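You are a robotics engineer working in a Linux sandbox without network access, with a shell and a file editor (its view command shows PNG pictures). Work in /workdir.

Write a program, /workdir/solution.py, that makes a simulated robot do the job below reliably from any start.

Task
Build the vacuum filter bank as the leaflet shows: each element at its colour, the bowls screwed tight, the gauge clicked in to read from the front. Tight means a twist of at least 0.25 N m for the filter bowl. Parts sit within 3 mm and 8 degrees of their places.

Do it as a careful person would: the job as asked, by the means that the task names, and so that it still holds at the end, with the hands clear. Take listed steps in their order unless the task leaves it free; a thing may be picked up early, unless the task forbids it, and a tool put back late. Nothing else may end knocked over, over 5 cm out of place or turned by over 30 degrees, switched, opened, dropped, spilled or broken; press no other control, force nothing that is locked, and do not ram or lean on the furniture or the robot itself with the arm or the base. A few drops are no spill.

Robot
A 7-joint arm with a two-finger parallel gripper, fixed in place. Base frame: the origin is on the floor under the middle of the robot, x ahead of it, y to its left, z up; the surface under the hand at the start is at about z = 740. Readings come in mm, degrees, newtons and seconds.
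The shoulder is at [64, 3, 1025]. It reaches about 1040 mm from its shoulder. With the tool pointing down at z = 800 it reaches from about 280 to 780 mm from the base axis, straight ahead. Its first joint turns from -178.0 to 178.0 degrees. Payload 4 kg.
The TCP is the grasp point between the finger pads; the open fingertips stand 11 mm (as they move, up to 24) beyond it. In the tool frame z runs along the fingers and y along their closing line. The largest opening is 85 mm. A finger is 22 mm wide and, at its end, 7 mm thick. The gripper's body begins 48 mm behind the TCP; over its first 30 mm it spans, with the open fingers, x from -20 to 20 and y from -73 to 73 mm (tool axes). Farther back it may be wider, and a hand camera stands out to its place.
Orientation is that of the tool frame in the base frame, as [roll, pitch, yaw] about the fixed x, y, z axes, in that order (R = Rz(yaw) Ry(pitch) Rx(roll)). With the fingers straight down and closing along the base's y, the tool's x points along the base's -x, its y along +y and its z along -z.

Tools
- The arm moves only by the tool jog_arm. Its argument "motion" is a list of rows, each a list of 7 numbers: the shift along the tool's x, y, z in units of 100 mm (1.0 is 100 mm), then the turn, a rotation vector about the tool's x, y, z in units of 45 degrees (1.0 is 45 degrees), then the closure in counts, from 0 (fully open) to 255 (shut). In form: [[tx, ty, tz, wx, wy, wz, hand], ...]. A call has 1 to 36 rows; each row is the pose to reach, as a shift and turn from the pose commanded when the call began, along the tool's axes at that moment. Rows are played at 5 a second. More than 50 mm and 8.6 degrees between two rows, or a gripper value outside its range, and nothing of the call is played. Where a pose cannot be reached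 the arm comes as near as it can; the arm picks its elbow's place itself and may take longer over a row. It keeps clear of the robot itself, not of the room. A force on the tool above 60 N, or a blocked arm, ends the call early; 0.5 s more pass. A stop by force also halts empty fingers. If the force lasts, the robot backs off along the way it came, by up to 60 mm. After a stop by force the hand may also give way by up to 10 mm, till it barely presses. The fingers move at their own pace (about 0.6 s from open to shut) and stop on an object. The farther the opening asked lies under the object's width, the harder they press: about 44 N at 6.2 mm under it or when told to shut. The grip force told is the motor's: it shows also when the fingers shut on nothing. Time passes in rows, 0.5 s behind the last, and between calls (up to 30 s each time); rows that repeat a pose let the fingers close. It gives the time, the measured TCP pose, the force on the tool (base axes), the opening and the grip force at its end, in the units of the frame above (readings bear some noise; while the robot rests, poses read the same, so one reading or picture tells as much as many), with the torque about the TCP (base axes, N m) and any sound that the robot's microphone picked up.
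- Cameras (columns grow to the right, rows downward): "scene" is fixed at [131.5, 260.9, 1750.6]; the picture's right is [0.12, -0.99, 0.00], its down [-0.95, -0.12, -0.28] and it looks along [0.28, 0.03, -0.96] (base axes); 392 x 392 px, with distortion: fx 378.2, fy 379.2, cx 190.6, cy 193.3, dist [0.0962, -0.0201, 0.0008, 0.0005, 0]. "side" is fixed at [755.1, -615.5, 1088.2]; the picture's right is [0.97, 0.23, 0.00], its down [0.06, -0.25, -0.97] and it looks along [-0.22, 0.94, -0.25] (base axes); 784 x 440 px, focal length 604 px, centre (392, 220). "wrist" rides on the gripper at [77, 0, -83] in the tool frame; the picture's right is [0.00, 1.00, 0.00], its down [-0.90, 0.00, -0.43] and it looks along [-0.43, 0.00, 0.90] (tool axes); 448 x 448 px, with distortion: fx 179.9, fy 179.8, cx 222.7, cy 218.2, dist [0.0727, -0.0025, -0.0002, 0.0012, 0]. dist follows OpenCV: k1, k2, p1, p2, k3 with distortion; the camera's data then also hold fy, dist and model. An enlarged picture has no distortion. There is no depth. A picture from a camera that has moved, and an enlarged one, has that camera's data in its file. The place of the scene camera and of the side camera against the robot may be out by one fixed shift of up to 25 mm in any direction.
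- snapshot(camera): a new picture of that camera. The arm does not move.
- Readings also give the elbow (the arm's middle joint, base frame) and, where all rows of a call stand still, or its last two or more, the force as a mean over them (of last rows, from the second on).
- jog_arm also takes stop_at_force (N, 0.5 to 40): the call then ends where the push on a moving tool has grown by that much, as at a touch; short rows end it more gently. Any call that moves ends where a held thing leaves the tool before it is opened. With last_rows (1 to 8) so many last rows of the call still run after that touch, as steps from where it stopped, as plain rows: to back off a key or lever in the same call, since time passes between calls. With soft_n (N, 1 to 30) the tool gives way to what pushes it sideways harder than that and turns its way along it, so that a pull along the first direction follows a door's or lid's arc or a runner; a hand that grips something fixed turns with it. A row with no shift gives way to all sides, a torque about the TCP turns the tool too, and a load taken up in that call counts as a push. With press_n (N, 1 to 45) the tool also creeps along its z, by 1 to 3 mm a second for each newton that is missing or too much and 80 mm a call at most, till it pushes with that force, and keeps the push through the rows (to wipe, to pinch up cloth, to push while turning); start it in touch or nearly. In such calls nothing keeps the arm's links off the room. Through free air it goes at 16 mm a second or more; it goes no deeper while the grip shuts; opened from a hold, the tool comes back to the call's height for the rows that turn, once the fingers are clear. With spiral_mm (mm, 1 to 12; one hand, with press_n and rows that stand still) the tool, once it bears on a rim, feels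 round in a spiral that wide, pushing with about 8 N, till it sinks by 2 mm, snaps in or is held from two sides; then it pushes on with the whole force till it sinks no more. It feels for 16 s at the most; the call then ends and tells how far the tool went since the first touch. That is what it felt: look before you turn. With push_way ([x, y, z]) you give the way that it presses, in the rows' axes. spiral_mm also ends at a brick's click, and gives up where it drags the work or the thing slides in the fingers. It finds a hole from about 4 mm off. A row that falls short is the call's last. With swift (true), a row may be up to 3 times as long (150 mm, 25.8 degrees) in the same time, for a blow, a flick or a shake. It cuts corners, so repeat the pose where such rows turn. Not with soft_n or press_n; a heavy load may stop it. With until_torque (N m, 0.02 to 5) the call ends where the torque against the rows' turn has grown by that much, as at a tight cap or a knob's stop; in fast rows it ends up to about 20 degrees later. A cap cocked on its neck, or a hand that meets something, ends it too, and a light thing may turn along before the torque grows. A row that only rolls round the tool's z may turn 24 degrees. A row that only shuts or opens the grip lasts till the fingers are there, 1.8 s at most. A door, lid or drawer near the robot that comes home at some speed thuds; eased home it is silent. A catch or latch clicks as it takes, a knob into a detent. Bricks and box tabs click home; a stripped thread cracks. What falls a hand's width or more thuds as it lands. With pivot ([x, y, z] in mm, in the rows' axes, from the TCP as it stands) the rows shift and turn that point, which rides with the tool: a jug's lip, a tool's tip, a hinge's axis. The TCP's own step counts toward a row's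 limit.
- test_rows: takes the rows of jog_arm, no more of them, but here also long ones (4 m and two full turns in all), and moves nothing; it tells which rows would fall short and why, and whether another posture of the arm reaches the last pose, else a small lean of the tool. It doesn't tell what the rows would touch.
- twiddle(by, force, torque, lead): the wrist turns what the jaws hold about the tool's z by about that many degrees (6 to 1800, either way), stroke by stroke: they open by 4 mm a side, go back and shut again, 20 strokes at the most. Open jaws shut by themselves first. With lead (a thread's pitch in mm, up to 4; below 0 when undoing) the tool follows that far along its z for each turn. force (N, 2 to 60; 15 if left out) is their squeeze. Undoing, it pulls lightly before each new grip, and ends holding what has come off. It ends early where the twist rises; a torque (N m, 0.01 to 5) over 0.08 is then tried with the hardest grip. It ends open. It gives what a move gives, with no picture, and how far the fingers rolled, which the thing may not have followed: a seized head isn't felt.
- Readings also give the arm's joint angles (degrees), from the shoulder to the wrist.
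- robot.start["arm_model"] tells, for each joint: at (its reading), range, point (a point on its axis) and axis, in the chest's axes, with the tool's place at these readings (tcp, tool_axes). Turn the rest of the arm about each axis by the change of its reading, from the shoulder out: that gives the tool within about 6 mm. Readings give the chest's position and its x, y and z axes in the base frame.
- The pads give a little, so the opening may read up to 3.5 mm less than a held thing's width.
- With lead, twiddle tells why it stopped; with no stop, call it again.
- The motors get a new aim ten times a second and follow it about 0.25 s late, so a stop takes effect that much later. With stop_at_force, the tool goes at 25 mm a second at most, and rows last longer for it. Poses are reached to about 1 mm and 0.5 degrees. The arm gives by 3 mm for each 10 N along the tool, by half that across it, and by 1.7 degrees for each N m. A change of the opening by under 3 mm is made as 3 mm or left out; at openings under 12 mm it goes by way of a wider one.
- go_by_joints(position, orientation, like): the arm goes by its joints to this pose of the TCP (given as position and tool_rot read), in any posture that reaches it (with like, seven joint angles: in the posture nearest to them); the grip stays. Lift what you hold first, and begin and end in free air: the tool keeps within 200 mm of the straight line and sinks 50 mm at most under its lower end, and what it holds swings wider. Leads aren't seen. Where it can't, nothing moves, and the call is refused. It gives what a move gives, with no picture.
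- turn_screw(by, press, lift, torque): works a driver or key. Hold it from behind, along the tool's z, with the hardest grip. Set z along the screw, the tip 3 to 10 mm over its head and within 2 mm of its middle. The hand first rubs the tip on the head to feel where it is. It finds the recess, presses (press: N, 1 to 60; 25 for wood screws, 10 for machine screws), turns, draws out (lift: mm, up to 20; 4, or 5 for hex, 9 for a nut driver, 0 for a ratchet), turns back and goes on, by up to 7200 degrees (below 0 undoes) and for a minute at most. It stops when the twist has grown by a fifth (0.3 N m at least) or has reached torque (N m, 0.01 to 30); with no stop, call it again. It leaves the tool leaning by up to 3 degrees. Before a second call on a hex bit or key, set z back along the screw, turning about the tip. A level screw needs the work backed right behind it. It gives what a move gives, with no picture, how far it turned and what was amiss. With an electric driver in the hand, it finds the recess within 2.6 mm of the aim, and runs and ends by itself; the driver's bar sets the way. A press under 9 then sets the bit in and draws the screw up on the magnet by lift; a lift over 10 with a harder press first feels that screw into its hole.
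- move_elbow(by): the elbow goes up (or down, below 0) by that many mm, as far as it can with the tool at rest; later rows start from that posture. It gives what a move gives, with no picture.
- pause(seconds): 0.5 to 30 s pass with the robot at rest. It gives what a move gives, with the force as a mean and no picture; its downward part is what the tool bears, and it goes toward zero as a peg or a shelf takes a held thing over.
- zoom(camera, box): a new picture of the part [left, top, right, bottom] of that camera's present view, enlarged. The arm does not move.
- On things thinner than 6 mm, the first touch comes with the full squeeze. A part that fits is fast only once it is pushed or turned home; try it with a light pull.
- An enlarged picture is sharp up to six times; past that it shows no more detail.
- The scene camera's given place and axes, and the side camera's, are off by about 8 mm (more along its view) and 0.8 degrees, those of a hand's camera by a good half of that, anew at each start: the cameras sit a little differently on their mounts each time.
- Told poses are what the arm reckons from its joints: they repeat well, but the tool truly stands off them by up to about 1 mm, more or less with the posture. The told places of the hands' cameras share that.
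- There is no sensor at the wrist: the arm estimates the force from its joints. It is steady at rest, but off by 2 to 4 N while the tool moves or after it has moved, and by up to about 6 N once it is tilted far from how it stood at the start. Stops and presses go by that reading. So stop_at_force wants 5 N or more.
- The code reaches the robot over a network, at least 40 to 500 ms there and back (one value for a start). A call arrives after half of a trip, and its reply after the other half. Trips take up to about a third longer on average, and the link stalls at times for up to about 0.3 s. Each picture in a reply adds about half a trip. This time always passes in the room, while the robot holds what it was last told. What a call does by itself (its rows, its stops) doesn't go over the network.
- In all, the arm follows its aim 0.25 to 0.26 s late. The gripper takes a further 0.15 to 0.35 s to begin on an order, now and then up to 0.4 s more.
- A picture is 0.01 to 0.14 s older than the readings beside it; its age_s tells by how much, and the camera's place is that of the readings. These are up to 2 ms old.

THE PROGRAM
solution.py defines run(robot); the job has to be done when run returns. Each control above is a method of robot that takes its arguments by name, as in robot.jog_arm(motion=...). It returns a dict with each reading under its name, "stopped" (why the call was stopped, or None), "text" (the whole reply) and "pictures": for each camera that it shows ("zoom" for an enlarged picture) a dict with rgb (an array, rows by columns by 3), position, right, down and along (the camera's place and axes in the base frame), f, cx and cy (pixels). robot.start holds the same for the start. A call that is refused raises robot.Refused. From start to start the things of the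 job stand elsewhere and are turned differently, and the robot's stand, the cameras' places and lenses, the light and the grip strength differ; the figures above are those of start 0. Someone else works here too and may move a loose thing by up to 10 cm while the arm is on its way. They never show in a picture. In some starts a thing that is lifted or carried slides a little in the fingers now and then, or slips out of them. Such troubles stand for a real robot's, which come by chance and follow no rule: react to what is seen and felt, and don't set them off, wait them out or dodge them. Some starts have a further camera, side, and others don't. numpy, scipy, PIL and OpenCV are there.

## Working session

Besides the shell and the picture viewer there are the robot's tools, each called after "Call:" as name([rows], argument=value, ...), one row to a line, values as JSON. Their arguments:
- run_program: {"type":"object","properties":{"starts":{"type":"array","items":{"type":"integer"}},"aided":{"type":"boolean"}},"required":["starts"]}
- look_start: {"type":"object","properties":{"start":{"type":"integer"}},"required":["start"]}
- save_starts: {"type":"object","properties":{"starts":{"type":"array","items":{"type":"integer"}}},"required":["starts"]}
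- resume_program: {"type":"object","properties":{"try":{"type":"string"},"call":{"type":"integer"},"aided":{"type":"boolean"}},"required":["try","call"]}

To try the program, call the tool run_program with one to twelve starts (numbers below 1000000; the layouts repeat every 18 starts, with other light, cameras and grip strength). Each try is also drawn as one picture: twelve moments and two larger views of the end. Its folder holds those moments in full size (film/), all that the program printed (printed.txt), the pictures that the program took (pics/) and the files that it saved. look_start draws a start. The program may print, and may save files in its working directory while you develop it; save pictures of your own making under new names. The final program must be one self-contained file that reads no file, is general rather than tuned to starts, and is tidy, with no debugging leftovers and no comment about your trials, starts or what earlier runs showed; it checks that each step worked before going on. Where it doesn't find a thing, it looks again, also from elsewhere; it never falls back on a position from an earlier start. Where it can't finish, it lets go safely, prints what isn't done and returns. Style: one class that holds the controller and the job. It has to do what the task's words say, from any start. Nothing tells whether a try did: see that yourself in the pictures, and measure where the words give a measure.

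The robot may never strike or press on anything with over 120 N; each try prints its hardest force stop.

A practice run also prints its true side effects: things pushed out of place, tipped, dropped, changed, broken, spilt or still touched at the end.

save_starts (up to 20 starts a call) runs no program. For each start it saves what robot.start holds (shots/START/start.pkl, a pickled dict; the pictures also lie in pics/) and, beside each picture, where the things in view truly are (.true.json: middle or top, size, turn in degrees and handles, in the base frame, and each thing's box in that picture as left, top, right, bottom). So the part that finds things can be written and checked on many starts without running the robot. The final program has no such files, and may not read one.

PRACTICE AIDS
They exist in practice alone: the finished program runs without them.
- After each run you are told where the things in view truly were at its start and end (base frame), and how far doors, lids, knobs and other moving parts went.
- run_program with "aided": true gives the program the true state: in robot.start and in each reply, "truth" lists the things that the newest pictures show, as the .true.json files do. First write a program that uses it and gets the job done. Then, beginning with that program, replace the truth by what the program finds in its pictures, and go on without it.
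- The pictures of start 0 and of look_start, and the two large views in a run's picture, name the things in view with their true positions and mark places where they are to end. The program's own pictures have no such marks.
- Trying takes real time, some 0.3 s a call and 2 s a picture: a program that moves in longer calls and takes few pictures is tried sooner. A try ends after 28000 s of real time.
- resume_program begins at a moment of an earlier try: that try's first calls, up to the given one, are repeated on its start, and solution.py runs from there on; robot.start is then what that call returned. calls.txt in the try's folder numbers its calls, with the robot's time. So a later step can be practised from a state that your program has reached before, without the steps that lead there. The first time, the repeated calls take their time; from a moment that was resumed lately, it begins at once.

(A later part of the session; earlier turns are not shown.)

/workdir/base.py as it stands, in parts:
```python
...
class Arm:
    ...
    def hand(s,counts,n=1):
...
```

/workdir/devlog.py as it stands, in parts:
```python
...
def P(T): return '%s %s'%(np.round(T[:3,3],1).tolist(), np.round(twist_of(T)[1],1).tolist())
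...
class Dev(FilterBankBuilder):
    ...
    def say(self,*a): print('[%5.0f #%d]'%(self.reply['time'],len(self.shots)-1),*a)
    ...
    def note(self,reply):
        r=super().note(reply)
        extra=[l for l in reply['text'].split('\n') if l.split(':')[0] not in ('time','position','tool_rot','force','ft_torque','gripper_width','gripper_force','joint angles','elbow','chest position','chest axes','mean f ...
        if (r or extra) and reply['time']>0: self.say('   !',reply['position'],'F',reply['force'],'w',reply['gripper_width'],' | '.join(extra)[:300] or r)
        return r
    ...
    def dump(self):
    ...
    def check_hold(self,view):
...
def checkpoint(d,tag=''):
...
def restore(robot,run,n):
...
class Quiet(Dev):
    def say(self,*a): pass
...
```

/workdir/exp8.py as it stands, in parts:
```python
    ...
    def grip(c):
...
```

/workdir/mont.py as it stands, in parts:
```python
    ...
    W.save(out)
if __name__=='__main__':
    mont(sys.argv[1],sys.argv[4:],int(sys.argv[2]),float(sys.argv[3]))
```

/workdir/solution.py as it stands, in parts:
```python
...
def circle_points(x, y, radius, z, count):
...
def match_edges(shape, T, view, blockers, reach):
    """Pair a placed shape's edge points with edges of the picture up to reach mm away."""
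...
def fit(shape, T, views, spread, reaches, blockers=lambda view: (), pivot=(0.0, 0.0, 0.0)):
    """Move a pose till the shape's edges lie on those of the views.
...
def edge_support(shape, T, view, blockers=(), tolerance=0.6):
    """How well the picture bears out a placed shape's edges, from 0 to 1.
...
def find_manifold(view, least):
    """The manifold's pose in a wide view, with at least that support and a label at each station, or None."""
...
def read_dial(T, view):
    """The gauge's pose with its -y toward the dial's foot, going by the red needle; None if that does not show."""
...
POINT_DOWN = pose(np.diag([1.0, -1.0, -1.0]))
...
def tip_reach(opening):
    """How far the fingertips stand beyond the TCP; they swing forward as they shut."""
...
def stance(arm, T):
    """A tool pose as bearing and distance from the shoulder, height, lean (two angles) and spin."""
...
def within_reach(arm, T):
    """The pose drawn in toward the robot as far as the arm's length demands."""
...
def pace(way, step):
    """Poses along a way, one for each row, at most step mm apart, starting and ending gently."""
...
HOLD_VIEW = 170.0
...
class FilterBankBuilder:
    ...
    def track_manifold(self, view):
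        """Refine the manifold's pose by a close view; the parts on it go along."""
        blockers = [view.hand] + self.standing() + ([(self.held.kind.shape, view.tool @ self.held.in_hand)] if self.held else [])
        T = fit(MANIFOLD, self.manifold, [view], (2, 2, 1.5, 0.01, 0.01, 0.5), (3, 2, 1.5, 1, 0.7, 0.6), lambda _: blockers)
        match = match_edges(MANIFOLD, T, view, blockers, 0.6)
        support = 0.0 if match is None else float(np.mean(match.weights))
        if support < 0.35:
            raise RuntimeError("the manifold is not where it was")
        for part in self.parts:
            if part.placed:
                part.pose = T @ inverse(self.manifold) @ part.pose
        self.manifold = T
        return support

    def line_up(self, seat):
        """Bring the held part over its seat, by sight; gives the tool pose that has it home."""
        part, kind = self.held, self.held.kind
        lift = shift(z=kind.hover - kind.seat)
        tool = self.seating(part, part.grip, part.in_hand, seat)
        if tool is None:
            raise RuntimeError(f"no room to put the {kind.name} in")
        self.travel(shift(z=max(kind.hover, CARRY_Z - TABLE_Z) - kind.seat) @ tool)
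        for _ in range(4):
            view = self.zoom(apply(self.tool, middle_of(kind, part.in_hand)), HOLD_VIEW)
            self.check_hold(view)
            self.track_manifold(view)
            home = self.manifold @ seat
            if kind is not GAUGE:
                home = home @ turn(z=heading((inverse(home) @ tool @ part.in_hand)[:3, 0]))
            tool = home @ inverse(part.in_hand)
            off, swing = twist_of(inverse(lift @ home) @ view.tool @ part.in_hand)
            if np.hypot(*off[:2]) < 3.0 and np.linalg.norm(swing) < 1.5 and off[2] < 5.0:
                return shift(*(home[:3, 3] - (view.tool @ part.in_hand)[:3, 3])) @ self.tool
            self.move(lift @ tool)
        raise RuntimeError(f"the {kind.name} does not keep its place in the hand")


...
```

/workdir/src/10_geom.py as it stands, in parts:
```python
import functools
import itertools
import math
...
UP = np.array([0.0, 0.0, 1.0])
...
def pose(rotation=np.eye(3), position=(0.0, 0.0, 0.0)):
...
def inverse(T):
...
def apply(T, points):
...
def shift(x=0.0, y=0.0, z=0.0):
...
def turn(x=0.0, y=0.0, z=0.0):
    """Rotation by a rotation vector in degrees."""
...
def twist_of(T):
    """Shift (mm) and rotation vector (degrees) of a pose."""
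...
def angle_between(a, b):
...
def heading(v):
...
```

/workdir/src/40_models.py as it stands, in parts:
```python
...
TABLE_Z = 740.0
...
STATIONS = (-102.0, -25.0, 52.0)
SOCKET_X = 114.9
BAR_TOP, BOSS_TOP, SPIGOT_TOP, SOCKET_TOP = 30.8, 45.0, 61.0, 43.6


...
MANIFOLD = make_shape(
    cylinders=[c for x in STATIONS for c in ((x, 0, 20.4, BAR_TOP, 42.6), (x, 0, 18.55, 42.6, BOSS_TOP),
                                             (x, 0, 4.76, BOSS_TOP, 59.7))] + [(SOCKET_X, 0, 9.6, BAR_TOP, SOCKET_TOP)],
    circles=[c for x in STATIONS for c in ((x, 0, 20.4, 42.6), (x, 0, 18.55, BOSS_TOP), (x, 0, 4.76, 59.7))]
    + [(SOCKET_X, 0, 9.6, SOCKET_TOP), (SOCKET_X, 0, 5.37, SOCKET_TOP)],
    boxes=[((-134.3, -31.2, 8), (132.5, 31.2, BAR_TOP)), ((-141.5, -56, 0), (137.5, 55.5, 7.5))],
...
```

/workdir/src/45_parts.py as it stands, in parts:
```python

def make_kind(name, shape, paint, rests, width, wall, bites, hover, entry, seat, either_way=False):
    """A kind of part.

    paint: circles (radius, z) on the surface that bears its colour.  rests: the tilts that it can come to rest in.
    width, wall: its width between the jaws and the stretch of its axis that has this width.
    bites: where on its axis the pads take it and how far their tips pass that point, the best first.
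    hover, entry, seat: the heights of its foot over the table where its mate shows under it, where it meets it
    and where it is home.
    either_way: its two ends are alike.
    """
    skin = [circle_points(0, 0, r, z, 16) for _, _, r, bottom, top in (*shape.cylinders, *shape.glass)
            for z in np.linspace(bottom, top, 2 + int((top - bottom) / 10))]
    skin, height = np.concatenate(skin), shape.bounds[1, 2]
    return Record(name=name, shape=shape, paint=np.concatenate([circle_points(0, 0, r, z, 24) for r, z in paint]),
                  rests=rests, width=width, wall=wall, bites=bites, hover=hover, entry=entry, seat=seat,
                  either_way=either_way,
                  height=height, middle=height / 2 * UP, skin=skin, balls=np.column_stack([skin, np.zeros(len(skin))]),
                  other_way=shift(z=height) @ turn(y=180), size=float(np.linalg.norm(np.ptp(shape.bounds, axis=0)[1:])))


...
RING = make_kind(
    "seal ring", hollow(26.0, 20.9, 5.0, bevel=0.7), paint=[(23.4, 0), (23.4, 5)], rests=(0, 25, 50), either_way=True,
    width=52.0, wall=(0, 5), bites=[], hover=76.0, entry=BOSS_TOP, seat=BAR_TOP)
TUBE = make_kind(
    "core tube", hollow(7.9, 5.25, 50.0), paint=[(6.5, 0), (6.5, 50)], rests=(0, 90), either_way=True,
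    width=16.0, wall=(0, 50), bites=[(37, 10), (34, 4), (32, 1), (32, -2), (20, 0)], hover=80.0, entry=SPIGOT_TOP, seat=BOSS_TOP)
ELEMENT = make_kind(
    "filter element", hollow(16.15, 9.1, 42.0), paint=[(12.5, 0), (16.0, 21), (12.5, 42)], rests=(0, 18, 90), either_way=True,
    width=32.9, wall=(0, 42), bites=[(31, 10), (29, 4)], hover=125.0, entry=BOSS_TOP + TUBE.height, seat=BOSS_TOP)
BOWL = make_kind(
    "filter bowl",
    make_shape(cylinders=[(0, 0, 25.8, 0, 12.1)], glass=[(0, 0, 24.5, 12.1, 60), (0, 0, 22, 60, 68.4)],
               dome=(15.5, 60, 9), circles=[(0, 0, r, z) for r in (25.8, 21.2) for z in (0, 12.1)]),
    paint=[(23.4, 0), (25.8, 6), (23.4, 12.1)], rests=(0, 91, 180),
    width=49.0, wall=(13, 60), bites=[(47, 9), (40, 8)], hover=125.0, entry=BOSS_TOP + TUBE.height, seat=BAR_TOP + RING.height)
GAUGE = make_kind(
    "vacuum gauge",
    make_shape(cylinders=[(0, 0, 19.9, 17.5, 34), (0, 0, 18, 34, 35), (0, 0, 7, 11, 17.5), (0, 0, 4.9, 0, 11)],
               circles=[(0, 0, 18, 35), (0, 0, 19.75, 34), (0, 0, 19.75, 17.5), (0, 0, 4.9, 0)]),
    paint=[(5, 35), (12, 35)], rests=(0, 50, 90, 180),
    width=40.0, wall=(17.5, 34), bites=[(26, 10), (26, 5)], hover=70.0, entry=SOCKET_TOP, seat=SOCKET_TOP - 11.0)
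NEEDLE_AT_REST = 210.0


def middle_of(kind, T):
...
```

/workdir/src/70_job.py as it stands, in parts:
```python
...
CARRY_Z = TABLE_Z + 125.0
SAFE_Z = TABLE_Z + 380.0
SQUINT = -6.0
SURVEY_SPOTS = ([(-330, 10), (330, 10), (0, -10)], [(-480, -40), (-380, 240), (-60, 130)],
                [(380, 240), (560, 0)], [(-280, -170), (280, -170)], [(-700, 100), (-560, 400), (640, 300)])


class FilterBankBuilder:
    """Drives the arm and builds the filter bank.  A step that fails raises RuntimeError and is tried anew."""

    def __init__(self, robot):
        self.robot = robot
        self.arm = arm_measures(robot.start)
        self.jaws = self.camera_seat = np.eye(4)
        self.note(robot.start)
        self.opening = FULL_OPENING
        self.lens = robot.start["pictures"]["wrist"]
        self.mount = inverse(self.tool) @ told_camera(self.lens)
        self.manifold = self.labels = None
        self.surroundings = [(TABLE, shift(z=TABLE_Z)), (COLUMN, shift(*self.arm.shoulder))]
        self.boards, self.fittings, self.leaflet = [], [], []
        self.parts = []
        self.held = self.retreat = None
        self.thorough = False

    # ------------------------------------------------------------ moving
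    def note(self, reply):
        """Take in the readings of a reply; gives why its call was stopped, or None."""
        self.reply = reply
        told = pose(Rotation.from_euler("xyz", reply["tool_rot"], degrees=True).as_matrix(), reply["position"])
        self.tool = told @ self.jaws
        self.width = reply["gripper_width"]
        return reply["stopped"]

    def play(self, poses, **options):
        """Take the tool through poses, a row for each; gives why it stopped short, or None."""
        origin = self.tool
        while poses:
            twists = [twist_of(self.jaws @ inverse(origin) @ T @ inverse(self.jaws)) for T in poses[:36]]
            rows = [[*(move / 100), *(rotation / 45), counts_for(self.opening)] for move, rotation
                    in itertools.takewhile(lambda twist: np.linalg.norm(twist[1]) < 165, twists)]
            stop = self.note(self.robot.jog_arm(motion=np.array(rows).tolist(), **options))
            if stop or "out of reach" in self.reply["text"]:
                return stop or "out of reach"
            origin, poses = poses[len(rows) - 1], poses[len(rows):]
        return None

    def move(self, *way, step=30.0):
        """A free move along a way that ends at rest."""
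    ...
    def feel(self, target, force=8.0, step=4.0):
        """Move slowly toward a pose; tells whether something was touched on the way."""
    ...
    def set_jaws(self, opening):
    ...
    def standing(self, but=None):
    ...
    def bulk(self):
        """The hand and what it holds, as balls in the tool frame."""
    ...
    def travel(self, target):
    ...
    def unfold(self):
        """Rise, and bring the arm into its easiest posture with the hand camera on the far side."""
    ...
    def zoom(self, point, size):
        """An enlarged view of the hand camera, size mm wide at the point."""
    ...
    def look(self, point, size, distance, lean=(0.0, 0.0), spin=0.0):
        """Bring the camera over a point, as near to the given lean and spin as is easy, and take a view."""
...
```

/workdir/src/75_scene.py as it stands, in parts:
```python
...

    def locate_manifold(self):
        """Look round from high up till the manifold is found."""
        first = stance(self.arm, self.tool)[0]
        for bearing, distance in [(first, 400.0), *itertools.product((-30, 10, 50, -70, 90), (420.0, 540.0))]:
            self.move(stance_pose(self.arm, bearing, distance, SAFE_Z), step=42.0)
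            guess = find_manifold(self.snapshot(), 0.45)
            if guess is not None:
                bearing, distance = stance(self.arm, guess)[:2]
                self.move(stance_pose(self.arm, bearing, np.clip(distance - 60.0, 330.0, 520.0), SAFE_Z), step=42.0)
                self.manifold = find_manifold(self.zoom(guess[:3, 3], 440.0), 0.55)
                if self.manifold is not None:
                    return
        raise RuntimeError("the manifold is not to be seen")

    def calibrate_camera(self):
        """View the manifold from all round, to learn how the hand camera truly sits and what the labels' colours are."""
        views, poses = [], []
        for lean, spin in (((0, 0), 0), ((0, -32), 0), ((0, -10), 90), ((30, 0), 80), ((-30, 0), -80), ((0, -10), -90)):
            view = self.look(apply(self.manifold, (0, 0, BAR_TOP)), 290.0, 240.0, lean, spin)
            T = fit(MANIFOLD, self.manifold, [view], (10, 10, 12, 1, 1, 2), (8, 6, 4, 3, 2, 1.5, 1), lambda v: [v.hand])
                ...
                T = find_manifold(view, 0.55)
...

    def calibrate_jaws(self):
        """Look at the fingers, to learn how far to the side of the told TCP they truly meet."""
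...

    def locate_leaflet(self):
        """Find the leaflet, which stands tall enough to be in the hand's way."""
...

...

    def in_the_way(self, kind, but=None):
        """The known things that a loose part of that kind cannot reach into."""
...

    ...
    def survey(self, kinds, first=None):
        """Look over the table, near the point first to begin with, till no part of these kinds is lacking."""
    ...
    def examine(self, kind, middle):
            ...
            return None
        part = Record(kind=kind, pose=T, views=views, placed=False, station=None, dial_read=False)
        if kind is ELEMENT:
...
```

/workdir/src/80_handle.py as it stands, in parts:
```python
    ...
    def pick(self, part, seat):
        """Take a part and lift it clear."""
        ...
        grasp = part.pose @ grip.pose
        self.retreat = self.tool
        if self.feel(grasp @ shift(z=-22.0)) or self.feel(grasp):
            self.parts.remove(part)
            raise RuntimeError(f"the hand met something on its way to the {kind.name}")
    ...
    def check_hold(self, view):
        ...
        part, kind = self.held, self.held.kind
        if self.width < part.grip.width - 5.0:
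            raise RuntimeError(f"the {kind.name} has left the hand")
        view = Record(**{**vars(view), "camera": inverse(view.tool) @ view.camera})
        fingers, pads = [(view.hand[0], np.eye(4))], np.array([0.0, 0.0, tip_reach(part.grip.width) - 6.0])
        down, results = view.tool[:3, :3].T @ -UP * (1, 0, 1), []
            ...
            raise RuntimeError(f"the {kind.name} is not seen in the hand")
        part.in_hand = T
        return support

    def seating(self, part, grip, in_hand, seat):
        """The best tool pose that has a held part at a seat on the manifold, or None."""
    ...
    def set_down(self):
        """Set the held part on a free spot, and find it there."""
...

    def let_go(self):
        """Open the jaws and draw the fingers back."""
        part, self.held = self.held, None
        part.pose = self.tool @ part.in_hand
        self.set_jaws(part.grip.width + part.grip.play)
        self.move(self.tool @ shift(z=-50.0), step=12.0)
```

Call:
resume_program(try="034_start10", call=278)

```text
start 10: the program ran to its end; ended at 854 s after 11 calls; force stops 0; side effects: none; picture: runs/037_start10/film.png
truly, at the start (base frame, mm): filter manifold middle [447.0, -92.0, 770.0], turned -95.0 degrees; seal ring middle [382.0, 305.0, 760.0], turned 90.0 degrees; core tube middle [330.0, 304.0, 773.0], turned 171.0 degrees; white filter element middle [512.0, 167.0, 769.0], turned 44.0 degrees; seal ring middle [382.0, 220.0, 760.0], turned 90.0 degrees; core tube middle [456.0, 220.0, 773.0], turned 90.0 degrees; yellow filter element middle [531.0, 340.0, 769.0], turned 50.0 degrees; seal ring middle [382.0, 135.0, 760.0], turned 90.0 degrees; core tube middle [630.0, 66.0, 765.0], turned 76.0 degrees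; green filter element middle [528.0, 220.0, 769.0], turned 90.0 degrees; filter bowl middle [503.0, -315.0, 782.0], turned 90.0 degrees; filter bowl middle [503.0, -400.0, 782.0], turned 90.0 degrees; filter bowl middle [503.0, -485.0, 782.0], turned 90.0 degrees; vacuum gauge middle [398.0, -400.0, 768.0], turned -90.0 degrees; parts board middle [448.0, 220.0, 750.0], turned -90.0 degrees; leaflet middle [783.0, -86.0, 873.0], turned -87.0 degrees
truly, at the end (base frame, mm): filter manifold middle [445.0, -90.0, 770.0], turned -94.0 degrees; seal ring middle [441.0, -142.0, 772.0], turned -157.0 degrees; core tube middle [447.0, -66.0, 810.0], turned 38.0 degrees; white filter element middle [453.0, 10.0, 806.0], turned -94.0 degrees; seal ring middle [452.0, 11.0, 772.0], turned 28.0 degrees; core tube middle [453.0, 10.0, 810.0], turned -37.0 degrees; yellow filter element middle [448.0, -66.0, 806.0], turned -121.0 degrees; seal ring middle [446.0, -66.0, 772.0], turned -5.0 degrees; core tube middle [441.0, -142.0, 810.0], turned -168.0 degrees; green filter element middle [446.0, -146.0, 849.0], turned -153.0 degrees; filter bowl middle [503.0, -315.0, 782.0], turned 90.0 degrees; filter bowl middle [503.0, -400.0, 782.0], turned 90.0 degrees; filter bowl middle [453.0, 11.0, 809.0], turned 11.0 degrees; vacuum gauge middle [398.0, -400.0, 768.0], turned -90.0 degrees; parts board middle [448.0, 220.0, 750.0], turned -90.0 degrees; leaflet middle [783.0, -86.0, 873.0], turned -87.0 degrees
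[  809 #-1]    ! [455.2, 10.1, 837.6] F [0.6, -0.4, 2.1] w 73.0 fingers rolled: 1.0 | strokes: 2 | stopped: the twist at the wrist rose to the torque asked for
[  809 #-1] 0.45 rot [ 0.  -0.2 14.3] [-1.6  0.3  0.9] -70.9
[  809 #0] track 0.96 [-0.1, -0.7, 0.1] [0.0, 0.0, 0.2] tool-view [0.04, 0.51, -0.12]
[  822 #0]    ! [453.6, 10.1, 837.5] F [0.0, -0.5, -0.1] w 71.4 fingers rolled: 0.0 | strokes: 2 | stopped: the twist at the wrist rose to the torque asked for
[  822 #0] 0.45 rot [-0.1 -0.1 15.6] [-3.2  0.3  0.8] -72.0
[  822 #1] track 0.93 [-0.7, -1.1, 0.0] [0.0, 0.0, 0.5] tool-view [-0.28, 0.36, -0.36]
[  830 #1]    ! [453.7, 11.2, 838.7] F [0.3, -1.1, 2.1] w 72.6 fingers rolled: 60.0 | strokes: 1
[  830 #1] 0.7 rot [-0.3 -0.  75.2] [-3.5  0.7  2. ] -119.6
[  830 #2] track 0.89 [0.5, -0.7, 0.0] [-0.0, 0.0, 0.1] tool-view [-0.03, 0.26, -0.3]
[  838 #2]    ! [457.1, 8.9, 838.9] F [2.8, -1.9, 0.6] w 73.3 fingers rolled: 60.0 | strokes: 1
[  838 #2] 1.0 rot [ -0.3  -0.2 135.1] [-0.8 -1.6  2.2] -167.3
[  838 #3] track 0.83 [-0.1, -0.5, 0.2] [-0.0, -0.0, -0.0] tool-view [-0.08, 0.39, -0.58]
[  854 #3]    ! [459.0, 8.0, 840.2] F [1.2, -1.1, 0.5] w 73.3 fingers rolled: 60.0 | strokes: 1
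[  854 #3] 1.4 rot [ -0.4  -0.6 140.3] [ 1.  -2.4  3.5] -171.3
[  854 #4] track 0.83 [-0.3, -0.5, -0.2] [-0.0, 0.0, 0.1] tool-view [0.26, 0.15, -0.32]
```

```bash
cd /workdir
cat > src/85_fit.py <<'E'

    # ------------------------------------------------------------ fitting parts

    def move_manifold(self, T):
        """Take a new pose for the manifold; the parts on it go along."""
        for part in self.parts:
            if part.placed:
                part.pose = T @ inverse(self.manifold) @ part.pose
        self.manifold = T

    def in_view(self, view, but=None):
        """The hand, what it holds and the parts, as they may hide things in a view."""
        held = [(self.held.kind.shape, view.tool @ self.held.in_hand)] if self.held else []
        return [view.hand] + held + self.standing(but)

    def track_manifold(self, view):
        """Refine the manifold's pose by a close view."""
        blockers = self.in_view(view)
        T = fit(MANIFOLD, self.manifold, [view], (2, 2, 1.5, 0.01, 0.01, 0.5), (4, 3, 2, 1.5, 1, 0.7, 0.6), lambda _: blockers)
        match = match_edges(MANIFOLD, T, view, blockers, 0.6)
        support = 0.0 if match is None else float(np.mean(match.weights))
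        self.manifold_lost = support < 0.55
        if self.manifold_lost:
            raise RuntimeError("the manifold is not where it was")
        self.move_manifold(T)
        return support

    def regain_manifold(self):
        """Find the manifold anew, near where it stood."""
        for lean, spin in (((0, 0), 0), ((0, -20), 60), ((0, -20), -60)):
            view = self.look(apply(self.manifold, (0, 0, BAR_TOP)), 480.0, 330.0, lean, spin)
            T = find_manifold(view, 0.4)
            if T is not None:
                self.move_manifold(T)
                self.track_manifold(self.look(apply(T, (0, 0, BAR_TOP)), 290.0, 240.0))
                return
        raise RuntimeError("the manifold is not to be seen")

    def measure(self, part, view):
        """The pose of a part on the manifold, as a view shows it; None if it is not at its seat."""
        kind, blockers = part.kind, self.in_view(view, but=part) + [(MANIFOLD, self.manifold)] * (part.kind is RING)
        home = self.manifold @ seat_of(kind, part.station)
        poses = [fit(kind.shape, shift(z=rise) @ home, [view], (0.3, 0.3, 3, 2, 2, 0.01), (1.5, 1, 0.7, 0.5), lambda _: blockers)
                 for rise in (0, 2.5, 5)]
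        supports = [edge_support(kind.shape, T, view, blockers, 0.5) for T in poses]
        T = poses[int(np.argmax(supports - np.array([0, 0.04, 0.04])))]
        off = twist_of(inverse(home) @ T)[0]
        seated = max(supports) > 0.38 and np.hypot(*off[:2]) < 2.0 and abs(off[2]) < 2.2
        return T if seated and angle_between(T[:3, 2], UP) < 5.0 else None

    def inspect(self, part):
        """Look at a part that the hand has just let go of; tells whether it is at its seat."""
        view = self.zoom(middle_of(part.kind, part.pose), HOLD_VIEW)
        self.track_manifold(view)
        return self.measure(part, view) is not None

    def line_up(self, station):
        """Bring the held part over its seat, by sight; gives the tool pose that has it home."""
        part, kind = self.held, self.held.kind
        seat, lift = seat_of(kind, station), shift(z=kind.hover - kind.seat)
        tool = self.seating(part, part.grip, part.in_hand, seat)
        if tool is None:
            raise RuntimeError(f"no room to put the {kind.name} in")
        self.travel(shift(z=max(kind.hover, CARRY_Z - TABLE_Z) - kind.seat) @ tool)
        for _ in range(4):
            view = self.zoom(apply(self.tool, middle_of(kind, part.in_hand)), HOLD_VIEW)
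            self.check_hold(view)
            self.track_manifold(view)
            home, held = self.manifold @ seat, view.tool @ part.in_hand
            if kind is ELEMENT:
                home = shift(*self.tube_offset(station, view)) @ home
            if kind is not GAUGE:
                home = home @ turn(z=heading((inverse(home) @ held)[:3, 0]))
            off, swing = twist_of(inverse(lift @ home) @ held)
            if np.hypot(*off[:2]) < 3.0 and np.linalg.norm(swing) < 1.5 and abs(off[2]) < 5.0:
                return shift(*(home[:3, 3] - held[:3, 3])) @ self.tool
            self.move(lift @ home @ inverse(part.in_hand))
        raise RuntimeError(f"the {kind.name} does not keep its place in the hand")

    def tube_offset(self, station, view):
        """How far the top of a station's core tube, which has some play, stands off the spigot's axis."""
        tube = self.fitted(TUBE, station)
        T = self.measure(tube, view)
        if T is None:
            self.forget(tube)
            raise RuntimeError("the core tube is not on its spigot")
        return (apply(T, TUBE.height * UP) - apply(self.manifold, (SEATS[station], 0, 0)))[:2]

    def lower(self, tool):
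        """Lower the held part over or into its mate, searching for the hole where it lands on the rim."""
        kind = self.held.kind
        rim = kind.entry - kind.seat

        def height():
            return self.tool[2, 3] - tool[2, 3]

        def sink(force):
            return self.feel(shift(z=-2.5 - height()) @ self.tool, force, 2.0)

        self.move(shift(z=kind.hover - kind.seat - 5.0) @ tool)
        if self.feel(shift(z=rim + 5.0) @ tool, step=5.0):
            raise RuntimeError(f"the {kind.name} met something over its seat")
        for count, offset in enumerate(PECKS if kind is ELEMENT else PECKS[:2]):
            if count:
                self.move(shift(*offset, rim + 3.5) @ tool)
            sink(6.0)
            if kind.lands < height() < rim - 5.0:
                sink(12.0)
            elif height() > kind.lands and kind is not ELEMENT:
                self.play([self.tool] * 2, press_n=5.0, spiral_mm=4.0)
                if kind.lands < height() < rim - 2.0:
                    sink(8.0)
            if height() <= kind.lands:
                return
            if height() < rim - 1.0:
                self.move(shift(z=rim + 3.5 - height()) @ self.tool, step=10.0)
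        raise RuntimeError(f"the {kind.name} does not go in")

    def ease_off(self):
        """Stop leaning on what the tool has pushed."""
        if self.reply["force"][2] > 5.0:
            self.play([shift(z=GIVE * self.reply["force"][2]) @ self.tool] * 2)

    def press(self, part, opening, force, spin):
        """Push a part home with the tips of the fingers on two sides of its top."""
        top = apply(part.pose, part.kind.height * UP)
        tool = shift(*top) @ shift(z=tip_reach(opening)) @ turn(z=spin) @ POINT_DOWN
        self.opening = opening
        self.move(shift(z=45.0) @ tool)
        self.move(shift(z=24.0) @ tool)
        self.feel(shift(z=-2.0 - GIVE * force) @ tool, force, 2.5)
        self.ease_off()
        self.move(shift(z=50.0) @ tool)

    def fit_ring(self, tool, station):
        """Let the ring down over its boss and press it onto the shoulder."""
        ring = self.held
        self.move(shift(z=RING.hover - RING.seat - 5.0) @ tool)
        self.feel(shift(z=ring.grip.short) @ tool, step=3.5)
        self.let_go(station)
        for spin in heading(self.tool[:3, 0]) + np.array([0.0, -90.0 * np.sign(stance(self.arm, self.tool)[5])]):
            self.press(ring, RING_PRESS_OPENING, 10.0, spin)
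            if self.inspect(ring):
                return True
        return False

    def fit_loosely(self, tool, station):
        """Slip a core tube or a filter element on."""
        part = self.held
        self.lower(tool)
        self.ease_off()
        self.let_go(station)
        return self.inspect(part)

    def fit_bowl(self, tool, station):
        """Set the bowl on its thread and screw it down till it withstands the twist twice in a row."""
        bowl, tight = self.held, False
        self.lower(tool)
        self.leave(station)
        for torque in BOWL_TORQUES:
            stop = self.note(self.robot.twiddle(by=1800, force=25.0, torque=torque, lead=THREAD_PITCH))
            tight = "torque" in (stop or "") and abs(self.reply["fingers rolled"]) < 20.0
            if tight:
                break
        self.opening = self.width
        self.move(shift(z=55.0) @ self.tool, step=12.0)
        unwind = turn(z=self.reply["joint angles"][6] / 2)
        self.move(self.tool @ unwind, self.tool @ unwind @ unwind)
        return tight and self.inspect(bowl)

    def fit_gauge(self, tool, station):
        """Push the gauge's stem into the socket till it clicks."""
        gauge, self.heard = self.held, ""
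        self.lower(tool)
        self.feel(shift(z=-2.5 - GIVE * CLICK_FORCE) @ self.tool, CLICK_FORCE, 1.0)
        self.ease_off()
        self.let_go(station)
        if not self.clicked():
            self.press(gauge, GAUGE_PRESS_OPENING, 38.0, heading(self.tool[:3, 0]))
        return self.clicked() and self.inspect(gauge)

    def clicked(self):
        return "snap" in self.heard or "click" in self.heard
E
cat > src/90_run.py <<'E'

    # ------------------------------------------------------------ the whole job

    def fitted(self, kind, station):
        return next((part for part in self.parts if part.placed and part.kind is kind and part.station == station), None)

    def open_seats(self):
        """The seats still to fill, as (kind, station), in the leaflet's order."""
        return [(kind, station) for kind in KINDS for station in ([SOCKET] if kind is GAUGE else range(len(STATIONS)))
                if not self.fitted(kind, station)]

    def candidates(self, kind, station):
        """The loose parts that suit a seat, the handiest first."""
        return sorted((part for part in self.parts if not part.placed and part.kind is kind and part.station in (None, station)),
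                      key=lambda part: (part.mishaps, part.pose[2, 2] < 0.99))

    def seek(self, kind, station):
        """A loose part for a seat; where none is known, look for it, at last with all loose things forgotten."""
        for self.thorough in (False, True):
            if not self.candidates(kind, station):
                if self.thorough:
                    self.parts = [part for part in self.parts if part.placed]
                self.survey(KINDS if self.thorough else [kind], self.last_seen)
        self.thorough = False
        if not self.candidates(kind, station):
            raise RuntimeError(f"no {kind.name} is to be seen")
        return self.candidates(kind, station)[0]

    def fetch(self, kind, station):
        """Get a part for a seat into the hand, along its axis; one that lies or is far off is set up first."""
        if self.held and (self.held not in self.candidates(kind, station) or self.held.mishaps > 1 or not self.held.grip.direct):
            self.set_down()
        part = self.held
        for _ in range(4):
            if self.held:
                return
            part = part or self.seek(kind, station)
            part.mishaps += 1
            self.pick(part, seat_of(kind, station))
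            part.mishaps = 0
            if not part.grip.direct:
                part = self.set_down()
        if not self.held:
            raise RuntimeError(f"the {kind.name} does not come to stand within reach")

    def install(self, kind, station):
        if self.manifold_lost:
            self.regain_manifold()
        self.fetch(kind, station)
        part = self.held
        part.mishaps += 1
        fitter = self.fit_ring if kind is RING else self.fit_bowl if kind is BOWL else self.fit_gauge if kind is GAUGE else self.fit_loosely
        if not fitter(self.line_up(station), station):
            self.forget(part)
            raise RuntimeError(f"the {kind.name} is not home")

    def recover(self):
        """After a step has failed: draw the hand back, and straighten the arm where it could not reach."""
        cramped = "out of reach" in self.reply["text"]
        if self.retreat is not None:
            self.set_jaws(self.retreat.opening)
            self.play(pace([self.tool, self.retreat.tool], 12.0))
            self.retreat = None
        rise = CARRY_Z - apply(self.tool, self.bulk()[:, :3])[:, 2].min()
        if rise > 1.0:
            self.play(pace([self.tool, within_reach(self.arm, shift(z=rise) @ self.tool)], 12.0))
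        if cramped:
            self.unfold()

    def persist(self, step, *arguments):
        """Try a step once; if it fails, say why and get ready to try again.  Tells whether it worked."""
        try:
            step(*arguments)
            return True
        except (RuntimeError, self.robot.Refused) as trouble:
            print(f"trouble: {trouble}")
        try:
            self.recover()
        except (RuntimeError, self.robot.Refused) as trouble:
            print(f"trouble in backing off: {trouble}")
        return False

    def review(self):
        """Look over the finished bank; what is not at its seat counts as not done."""
        for part in [part for part in self.parts if part.placed and part.kind in (BOWL, GAUGE)]:
            for lean in ((0, -20), (25, -10), (-25, -10)):
                view = self.look(middle_of(part.kind, part.pose), HOLD_VIEW, 220.0, lean)
                self.track_manifold(view)
                T = self.measure(part, view)
                if T is not None and part.kind is GAUGE:
                    T = read_dial(T, view)
                if T is not None and abs(heading((inverse(self.manifold) @ T)[:3, 0])) < 8.0:
                    break
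            else:
                self.forget(part)

    def build(self):
        """Do the job; gives the seats that are left open."""
        for step in (self.unfold, self.locate_manifold, self.calibrate_camera, self.calibrate_jaws, self.locate_leaflet):
            if not any(self.persist(step) for _ in range(3)):
                return self.open_seats()
        self.persist(self.survey, KINDS)
        failures = collections.Counter()
        while self.open_seats():
            kind = self.open_seats()[0][0]
            station = min((station for other, station in self.open_seats() if other is kind),
                          key=lambda station: failures[kind.name, station] // 3)
            if failures[kind.name, station] >= PATIENCE:
                return self.open_seats()
            self.persist(self.install, kind, station)
            failures[kind.name, station] += 1
        self.persist(self.review)
        return self.open_seats()

    def finish(self):
        """Put down what the hand still holds, and take it clear of the work."""
        if self.held and not self.persist(self.set_down) and self.held:
            self.persist(self.drop_off)
        self.persist(lambda: self.move(within_reach(self.arm, shift(z=max(SAFE_Z - 100.0 - self.tool[2, 3], 1.0)) @ self.tool)))

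    def drop_off(self):
        """Let the held part down on whatever is under it."""
        self.feel(shift(z=TABLE_Z - self.tool[2, 3]) @ self.tool, 6.0, 3.0)
        self.let_go()


def run(robot):
    builder = FilterBankBuilder(robot)
    undone = builder.build()
    builder.finish()
    for kind, station in undone:
        print(f"not done: the {kind.name}" + ("" if kind is GAUGE else f" of station {station + 1}"))
    if not undone:
        print("the filter bank is built")
E
python3 - <<'E'
def sub(f,*pairs):
    s=open(f).read()
    for a,b in zip(pairs[::2],pairs[1::2]):
        assert s.count(a)==1,(f,a,s.count(a)); s=s.replace(a,b)
    open(f,'w').write(s)
sub('src/10_geom.py',"import functools\n","import collections\nimport functools\n")
sub('src/40_models.py',"SOCKET_X = 114.9\n","SOCKET_X = 114.9\nSEATS, SOCKET = (*STATIONS, SOCKET_X), len(STATIONS)\n")
sub('src/45_parts.py',"hover, entry, seat, either_way=False):","hover, entry, seat, lands=4.0, either_way=False):",
"    and where it is home.","    and where it is home.  lands: how far over home it may come to rest once it has found its mate.",
"                  either_way=either_way,","                  lands=lands, either_way=either_way,",
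"(29, 4)], hover=125.0,","(29, 4)], hover=150.0,",
"hover=125.0, entry=BOSS_TOP + TUBE.height, seat=BAR_TOP + RING.height)","hover=125.0, entry=BOSS_TOP, seat=BAR_TOP + RING.height, lands=7.0)",
"NEEDLE_AT_REST = 210.0\n","""KINDS = (RING, TUBE, ELEMENT, BOWL, GAUGE)
NEEDLE_AT_REST = 210.0
THREAD_PITCH = 2.0


def seat_of(kind, station):
    return shift(SEATS[station], 0.0, kind.seat)
""")
sub('src/70_job.py',"SQUINT = -6.0\n","""SQUINT = -6.0
GIVE = 0.3
PATIENCE = 9
RING_PRESS_OPENING, GAUGE_PRESS_OPENING = 43.5, 30.0
CLICK_FORCE = 28.0
BOWL_TORQUES = (0.42, 0.42, 0.42, 0.42, 0.36, 0.32, 0.32)
PECKS = [(0.0, 0.0)] + [point[:2] for radius, count in ((0.9, 6), (1.8, 10), (0.4, 3), (2.7, 14))
                        for point in circle_points(0, 0, radius, 0, count)]
""",
"        self.jaws = self.camera_seat = np.eye(4)\n","        self.jaws = self.camera_seat = np.eye(4)\n        self.heard = \"\"\n",
"        self.held = self.retreat = None\n        self.thorough = False\n","        self.held = self.retreat = self.last_seen = None\n        self.thorough = self.manifold_lost = False\n",
"""        self.width = reply["gripper_width"]\n""","""        self.width = reply["gripper_width"]\n        self.heard += str(reply.get("heard") or "")\n""",
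"""            if stop or "out of reach" in self.reply["text"]:""","""            if self.held and self.width < self.held.grip.width - 5.0:
                part, self.held = self.held, None
                part.pose = self.tool @ part.in_hand
                self.forget(part)
                raise RuntimeError(f"the {part.kind.name} has left the hand")
            if stop or "out of reach" in self.reply["text"]:""")
sub('src/75_scene.py',"""    def in_the_way(""","""    def forget(self, part):
        \"\"\"Strike a part from the known ones; the search for it will begin where it last was.\"\"\"
        self.parts = [other for other in self.parts if other is not part]
        self.last_seen = np.array([*middle_of(part.kind, part.pose)[:2], TABLE_Z])

    def in_the_way(""",
"station=None, dial_read=False)","station=None, dial_read=False, mishaps=0)")
s=open('src/80_handle.py').read().replace("self.parts.remove(part)","self.forget(part)"); open('src/80_handle.py','w').write(s)
sub('src/80_handle.py',"        self.retreat = self.tool\n","        self.retreat = Record(tool=self.tool, opening=self.opening)\n",
"""        if self.width < part.grip.width - 5.0:
            raise RuntimeError(f"the {kind.name} has left the hand")
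        view = Record(**{**vars(view), "camera": inverse(view.tool) @ view.camera})
        fingers, pads = [(view.hand[0], np.eye(4))], np.array""","""        view = Record(**{**vars(view), "camera": self.mount, "hand": (view.hand[0], np.eye(4))})
        fingers, pads = [view.hand], np.array""",
"""        part.in_hand = T
        return support""","""        dial = read_dial(T, view) if kind is GAUGE else None
        part.in_hand = T if dial is None else dial
        return support""",
'''    def let_go(self):
        """Open the jaws and draw the fingers back."""
        part, self.held = self.held, None
        part.pose = self.tool @ part.in_hand
''','''    def leave(self, station=None):
        """Count the held part as standing where the hand has it, or as fitted at a station."""
        part, self.held = self.held, None
        part.pose = self.tool @ part.in_hand
        if station is not None:
            part.pose, part.placed, part.station = self.manifold @ seat_of(part.kind, station), True, station

    def let_go(self, station=None):
        """Open the jaws and draw the fingers back."""
        part = self.held
        self.leave(station)
''')
sub('src/90_run.py',"self.held not in self.candidates(kind, station)","all(self.held is not part for part in self.candidates(kind, station))")
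E
cat > devrun.py <<'E'
def _wrap():
    F=FilterBankBuilder
    def measure(self,part,view):
        kind, blockers = part.kind, self.in_view(view, but=part) + [(MANIFOLD, self.manifold)] * (part.kind is RING)
        home=self.manifold@seat_of(kind,part.station); T=F.measure(self,part,view)
        if self.shots[-1]['tag']!='hold': self.shots[-1]['tag']='measure'
        Q=T if T is not None else fit(kind.shape, home, [view], (0.3, 0.3, 3, 2, 2, 0.01), (1.5, 1, 0.7, 0.5), lambda _: blockers)
        self.say('measure',kind.name,part.station,T is not None,round(edge_support(kind.shape,Q,view,blockers,.5),2),P(inverse(home)@Q)); return T
    def lower(self,tool):
        n=self.robot.n
        try: F.lower(self,tool)
        finally: self.say('lower',self.held and self.held.kind.name,'calls',self.robot.n-n,'at',(inverse(tool)@self.tool)[:3,3].round(1).tolist())
    def install(self,kind,station):
        self.say('== install',kind.name,station); F.install(self,kind,station)
    def persist(self,step,*a):
        if getattr(step,'__name__','')=='install' and self.open_seats()[0][0].name not in self.cks: self.cks.append(a[0].name); checkpoint(self,a[0].name)
        ok=F.persist(self,step,*a)
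        if not ok: self.say('!! failed',getattr(step,'__name__',''),'call',self.robot.n); self.troubles+=1
        return ok
    for f in (measure,lower,install,persist): setattr(Dev,f.__name__,f)
    Dev.cks=[]; Dev.troubles=0
_wrap()
def run(robot):
    t=time.process_time()
    if RESUME:
        d=restore(robot,*RESUME); d.cks=[]
        for n in ('unfold','locate_manifold','calibrate_camera','calibrate_jaws','locate_leaflet'): pass
        undone=None
    else: d=Dev(robot)
    try:
        if RESUME:
            real=Dev.persist; skip=[6]
            def persist(self,step,*a):
                if skip[0]: skip[0]-=1; return True
                return real(self,step,*a)
            Dev.persist=persist
        undone=d.build(); d.finish()
        print('\n'*1+'.'*1500+'\nUNDONE',[(k.name,s) for k,s in undone],'troubles',d.troubles,'cpu %.0f'%(time.process_time()-t))
    except Exception: traceback.print_exc()
    d.dump()
RESUME=None
E
sed -i "s/print('\\\\n'\*1+'.'\*1500+'\\\\nUNDONE'/print('UNDONE'/" devrun.py; grep -n UNDONE devrun.py; python3 build.py devlog.py devrun.py; python3 -m pyflakes solution.py 2>/dev/null | head
```

```text
38:        print('UNDONE',[(k.name,s) for k,s in undone],'troubles',d.troubles,'cpu %.0f'%(time.process_time()-t))
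1832 lines
```

Call:
run_program(starts=[11])

```text
start 11: the program ran to its end; ended at 3378 s after 1120 calls; force stops 0; side effects: none; picture: runs/038_start11/film.png
truly, at the start (base frame, mm): filter manifold middle [479.0, -3.0, 770.0], turned -89.0 degrees; seal ring middle [382.0, 405.0, 760.0], turned 90.0 degrees; core tube middle [290.0, 297.0, 765.0], turned -68.0 degrees; white filter element middle [533.0, 265.0, 769.0], turned -103.0 degrees; seal ring middle [382.0, 320.0, 760.0], turned 90.0 degrees; core tube middle [483.0, 351.0, 773.0], turned -33.0 degrees; yellow filter element middle [536.0, 374.0, 769.0], turned -161.0 degrees; seal ring middle [382.0, 235.0, 760.0], turned 90.0 degrees; core tube middle [483.0, 259.0, 773.0], turned -172.0 degrees; green filter element middle [528.0, 320.0, 769.0], turned 90.0 degrees; filter bowl middle [494.0, -214.0, 782.0], turned 91.0 degrees; filter bowl middle [495.0, -299.0, 782.0], turned 91.0 degrees; filter bowl middle [496.0, -384.0, 782.0], turned 91.0 degrees; vacuum gauge middle [390.0, -301.0, 768.0], turned -89.0 degrees; parts board middle [448.0, 320.0, 750.0], turned -90.0 degrees; leaflet middle [770.0, 37.0, 873.0], turned -93.0 degrees
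truly, at the end (base frame, mm): filter manifold middle [468.0, -2.0, 770.0], turned -90.0 degrees; seal ring middle [468.0, 21.0, 772.0], turned -44.0 degrees; core tube middle [468.0, 21.0, 810.0], turned 112.0 degrees; white filter element middle [469.0, 98.0, 806.0], turned 107.0 degrees; seal ring middle [468.0, 98.0, 772.0], turned -5.0 degrees; core tube middle [469.0, 98.0, 810.0], turned 179.0 degrees; yellow filter element middle [468.0, 21.0, 806.0], turned 4.0 degrees; seal ring middle [467.0, -55.0, 772.0], turned -176.0 degrees; core tube middle [468.0, -56.0, 810.0], turned -83.0 degrees; green filter element middle [468.0, -55.0, 806.0], turned -180.0 degrees; filter bowl middle [468.0, -55.0, 809.0], turned -131.0 degrees; filter bowl middle [468.0, 99.0, 809.0], turned -1.0 degrees; filter bowl middle [468.0, 22.0, 809.0], turned -15.0 degrees; vacuum gauge middle [390.0, -301.0, 768.0], turned -89.0 degrees; parts board middle [448.0, 320.0, 750.0], turned -90.0 degrees
 773.] -> None
[ 3039 #438] examine filter bowl [380. 319. 780.] -> None
[ 3057 #440]    q [127, 40, 128, 117, -37, 85, 58] want [49, -7, 0, 116, 0, 63, 1] [49, 289, 1036, 0, -8, 0]
[ 3062 #441]    q [52, 19, 124, 116, -20, 69, 30] want [-49, -5, 0, 114, 0, 63, 0] [-50, 301, 1036, 0, -8, 0]
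[ 3071 #443] examine filter bowl [385. 236. 774.] -> None
[ 3074 #444] examine filter bowl [383. 323. 778.] -> None
[ 3089 #447] survey: boards [(False, array([ 440., -299.])), (False, array([446., 400.]))] lacking [0, 0, 0, 1, 0]
trouble: no filter bowl is to be seen
[ 3089 #447] !! failed install call 1020
[ 3089 #447] == install filter bowl 2
[ 3111 #450]    q [85, 26, 116, 114, -29, 73, 40] want [0, -3, 0, 112, 0, 62, 0] [0, 323, 1035, 0, -9, 0]
[ 3120 #452] examine filter bowl [380. 322. 779.] -> None
[ 3123 #453] examine filter bowl [380. 236. 772.] -> None
[ 3126 #454] examine filter bowl [381. 409. 778.] -> None
[ 3148 #459] examine filter bowl [385. 407. 781.] -> None
[ 3154 #460] examine filter bowl [376. 239. 774.] -> None
[ 3157 #461] examine filter bowl [383. 322. 779.] -> None
[ 3192 #466] examine filter bowl [386. 235. 773.] -> None
[ 3196 #467] examine filter bowl [216. 386. 765.] -> None
[ 3211 #470] survey: boards [(False, array([ 440., -299.])), (False, array([446., 400.]))] lacking [0, 0, 0, 1, 0]
[ 3250 #476] examine filter bowl [ 461. -124.  797.] -> None
[ 3255 #477] examine filter bowl [381. 408. 777.] -> None
[ 3259 #478] examine filter bowl [382. 235. 773.] -> None
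[ 3262 #479] examine filter bowl [384. 319. 779.] -> None
[ 3280 #481] examine vacuum gauge [386. 318. 768.] -> None
[ 3291 #483] examine vacuum gauge [384. 239. 762.] -> None
[ 3302 #485] examine vacuum gauge [ 388. -301.  764.] -> ([390.0, -300.2, 769.3], 'tilt', 0.0, [0.86, 0.79], None, -88.6)
[ 3327 #489] examine filter bowl [376. 240. 773.] -> None
[ 3330 #490] examine filter bowl [384. 405. 779.] -> None
[ 3363 #494]    q [128, -42, 101, 129, 29, 38, -8] want [4, 18, 0, 127, -38, 43, 62] [27, 328, 888, 23, -8, 9]
[ 3367 #495]    ! [305.5, 217.3, 890.4] F [-3.3, -1.9, 0.8] w 71.8 out of reach, approached as far as the arm can: row 7 (row 7: joint 1 at its end (1 is at the shoulder); short by 12.0 mm and 5.0 degrees)
[ 3367 #495]    q [175, -38, 97, 130, 62, 65, -78] want [55, 13, 0, 129, 26, 36, -39] [42, 328, 890, -13, -9, -4]
trouble: a move ended early (out of reach)
[ 3376 #495] !! failed install call 1119
UNDONE [('filter bowl', 2), ('vacuum gauge', 3)] troubles 12 cpu 746
```

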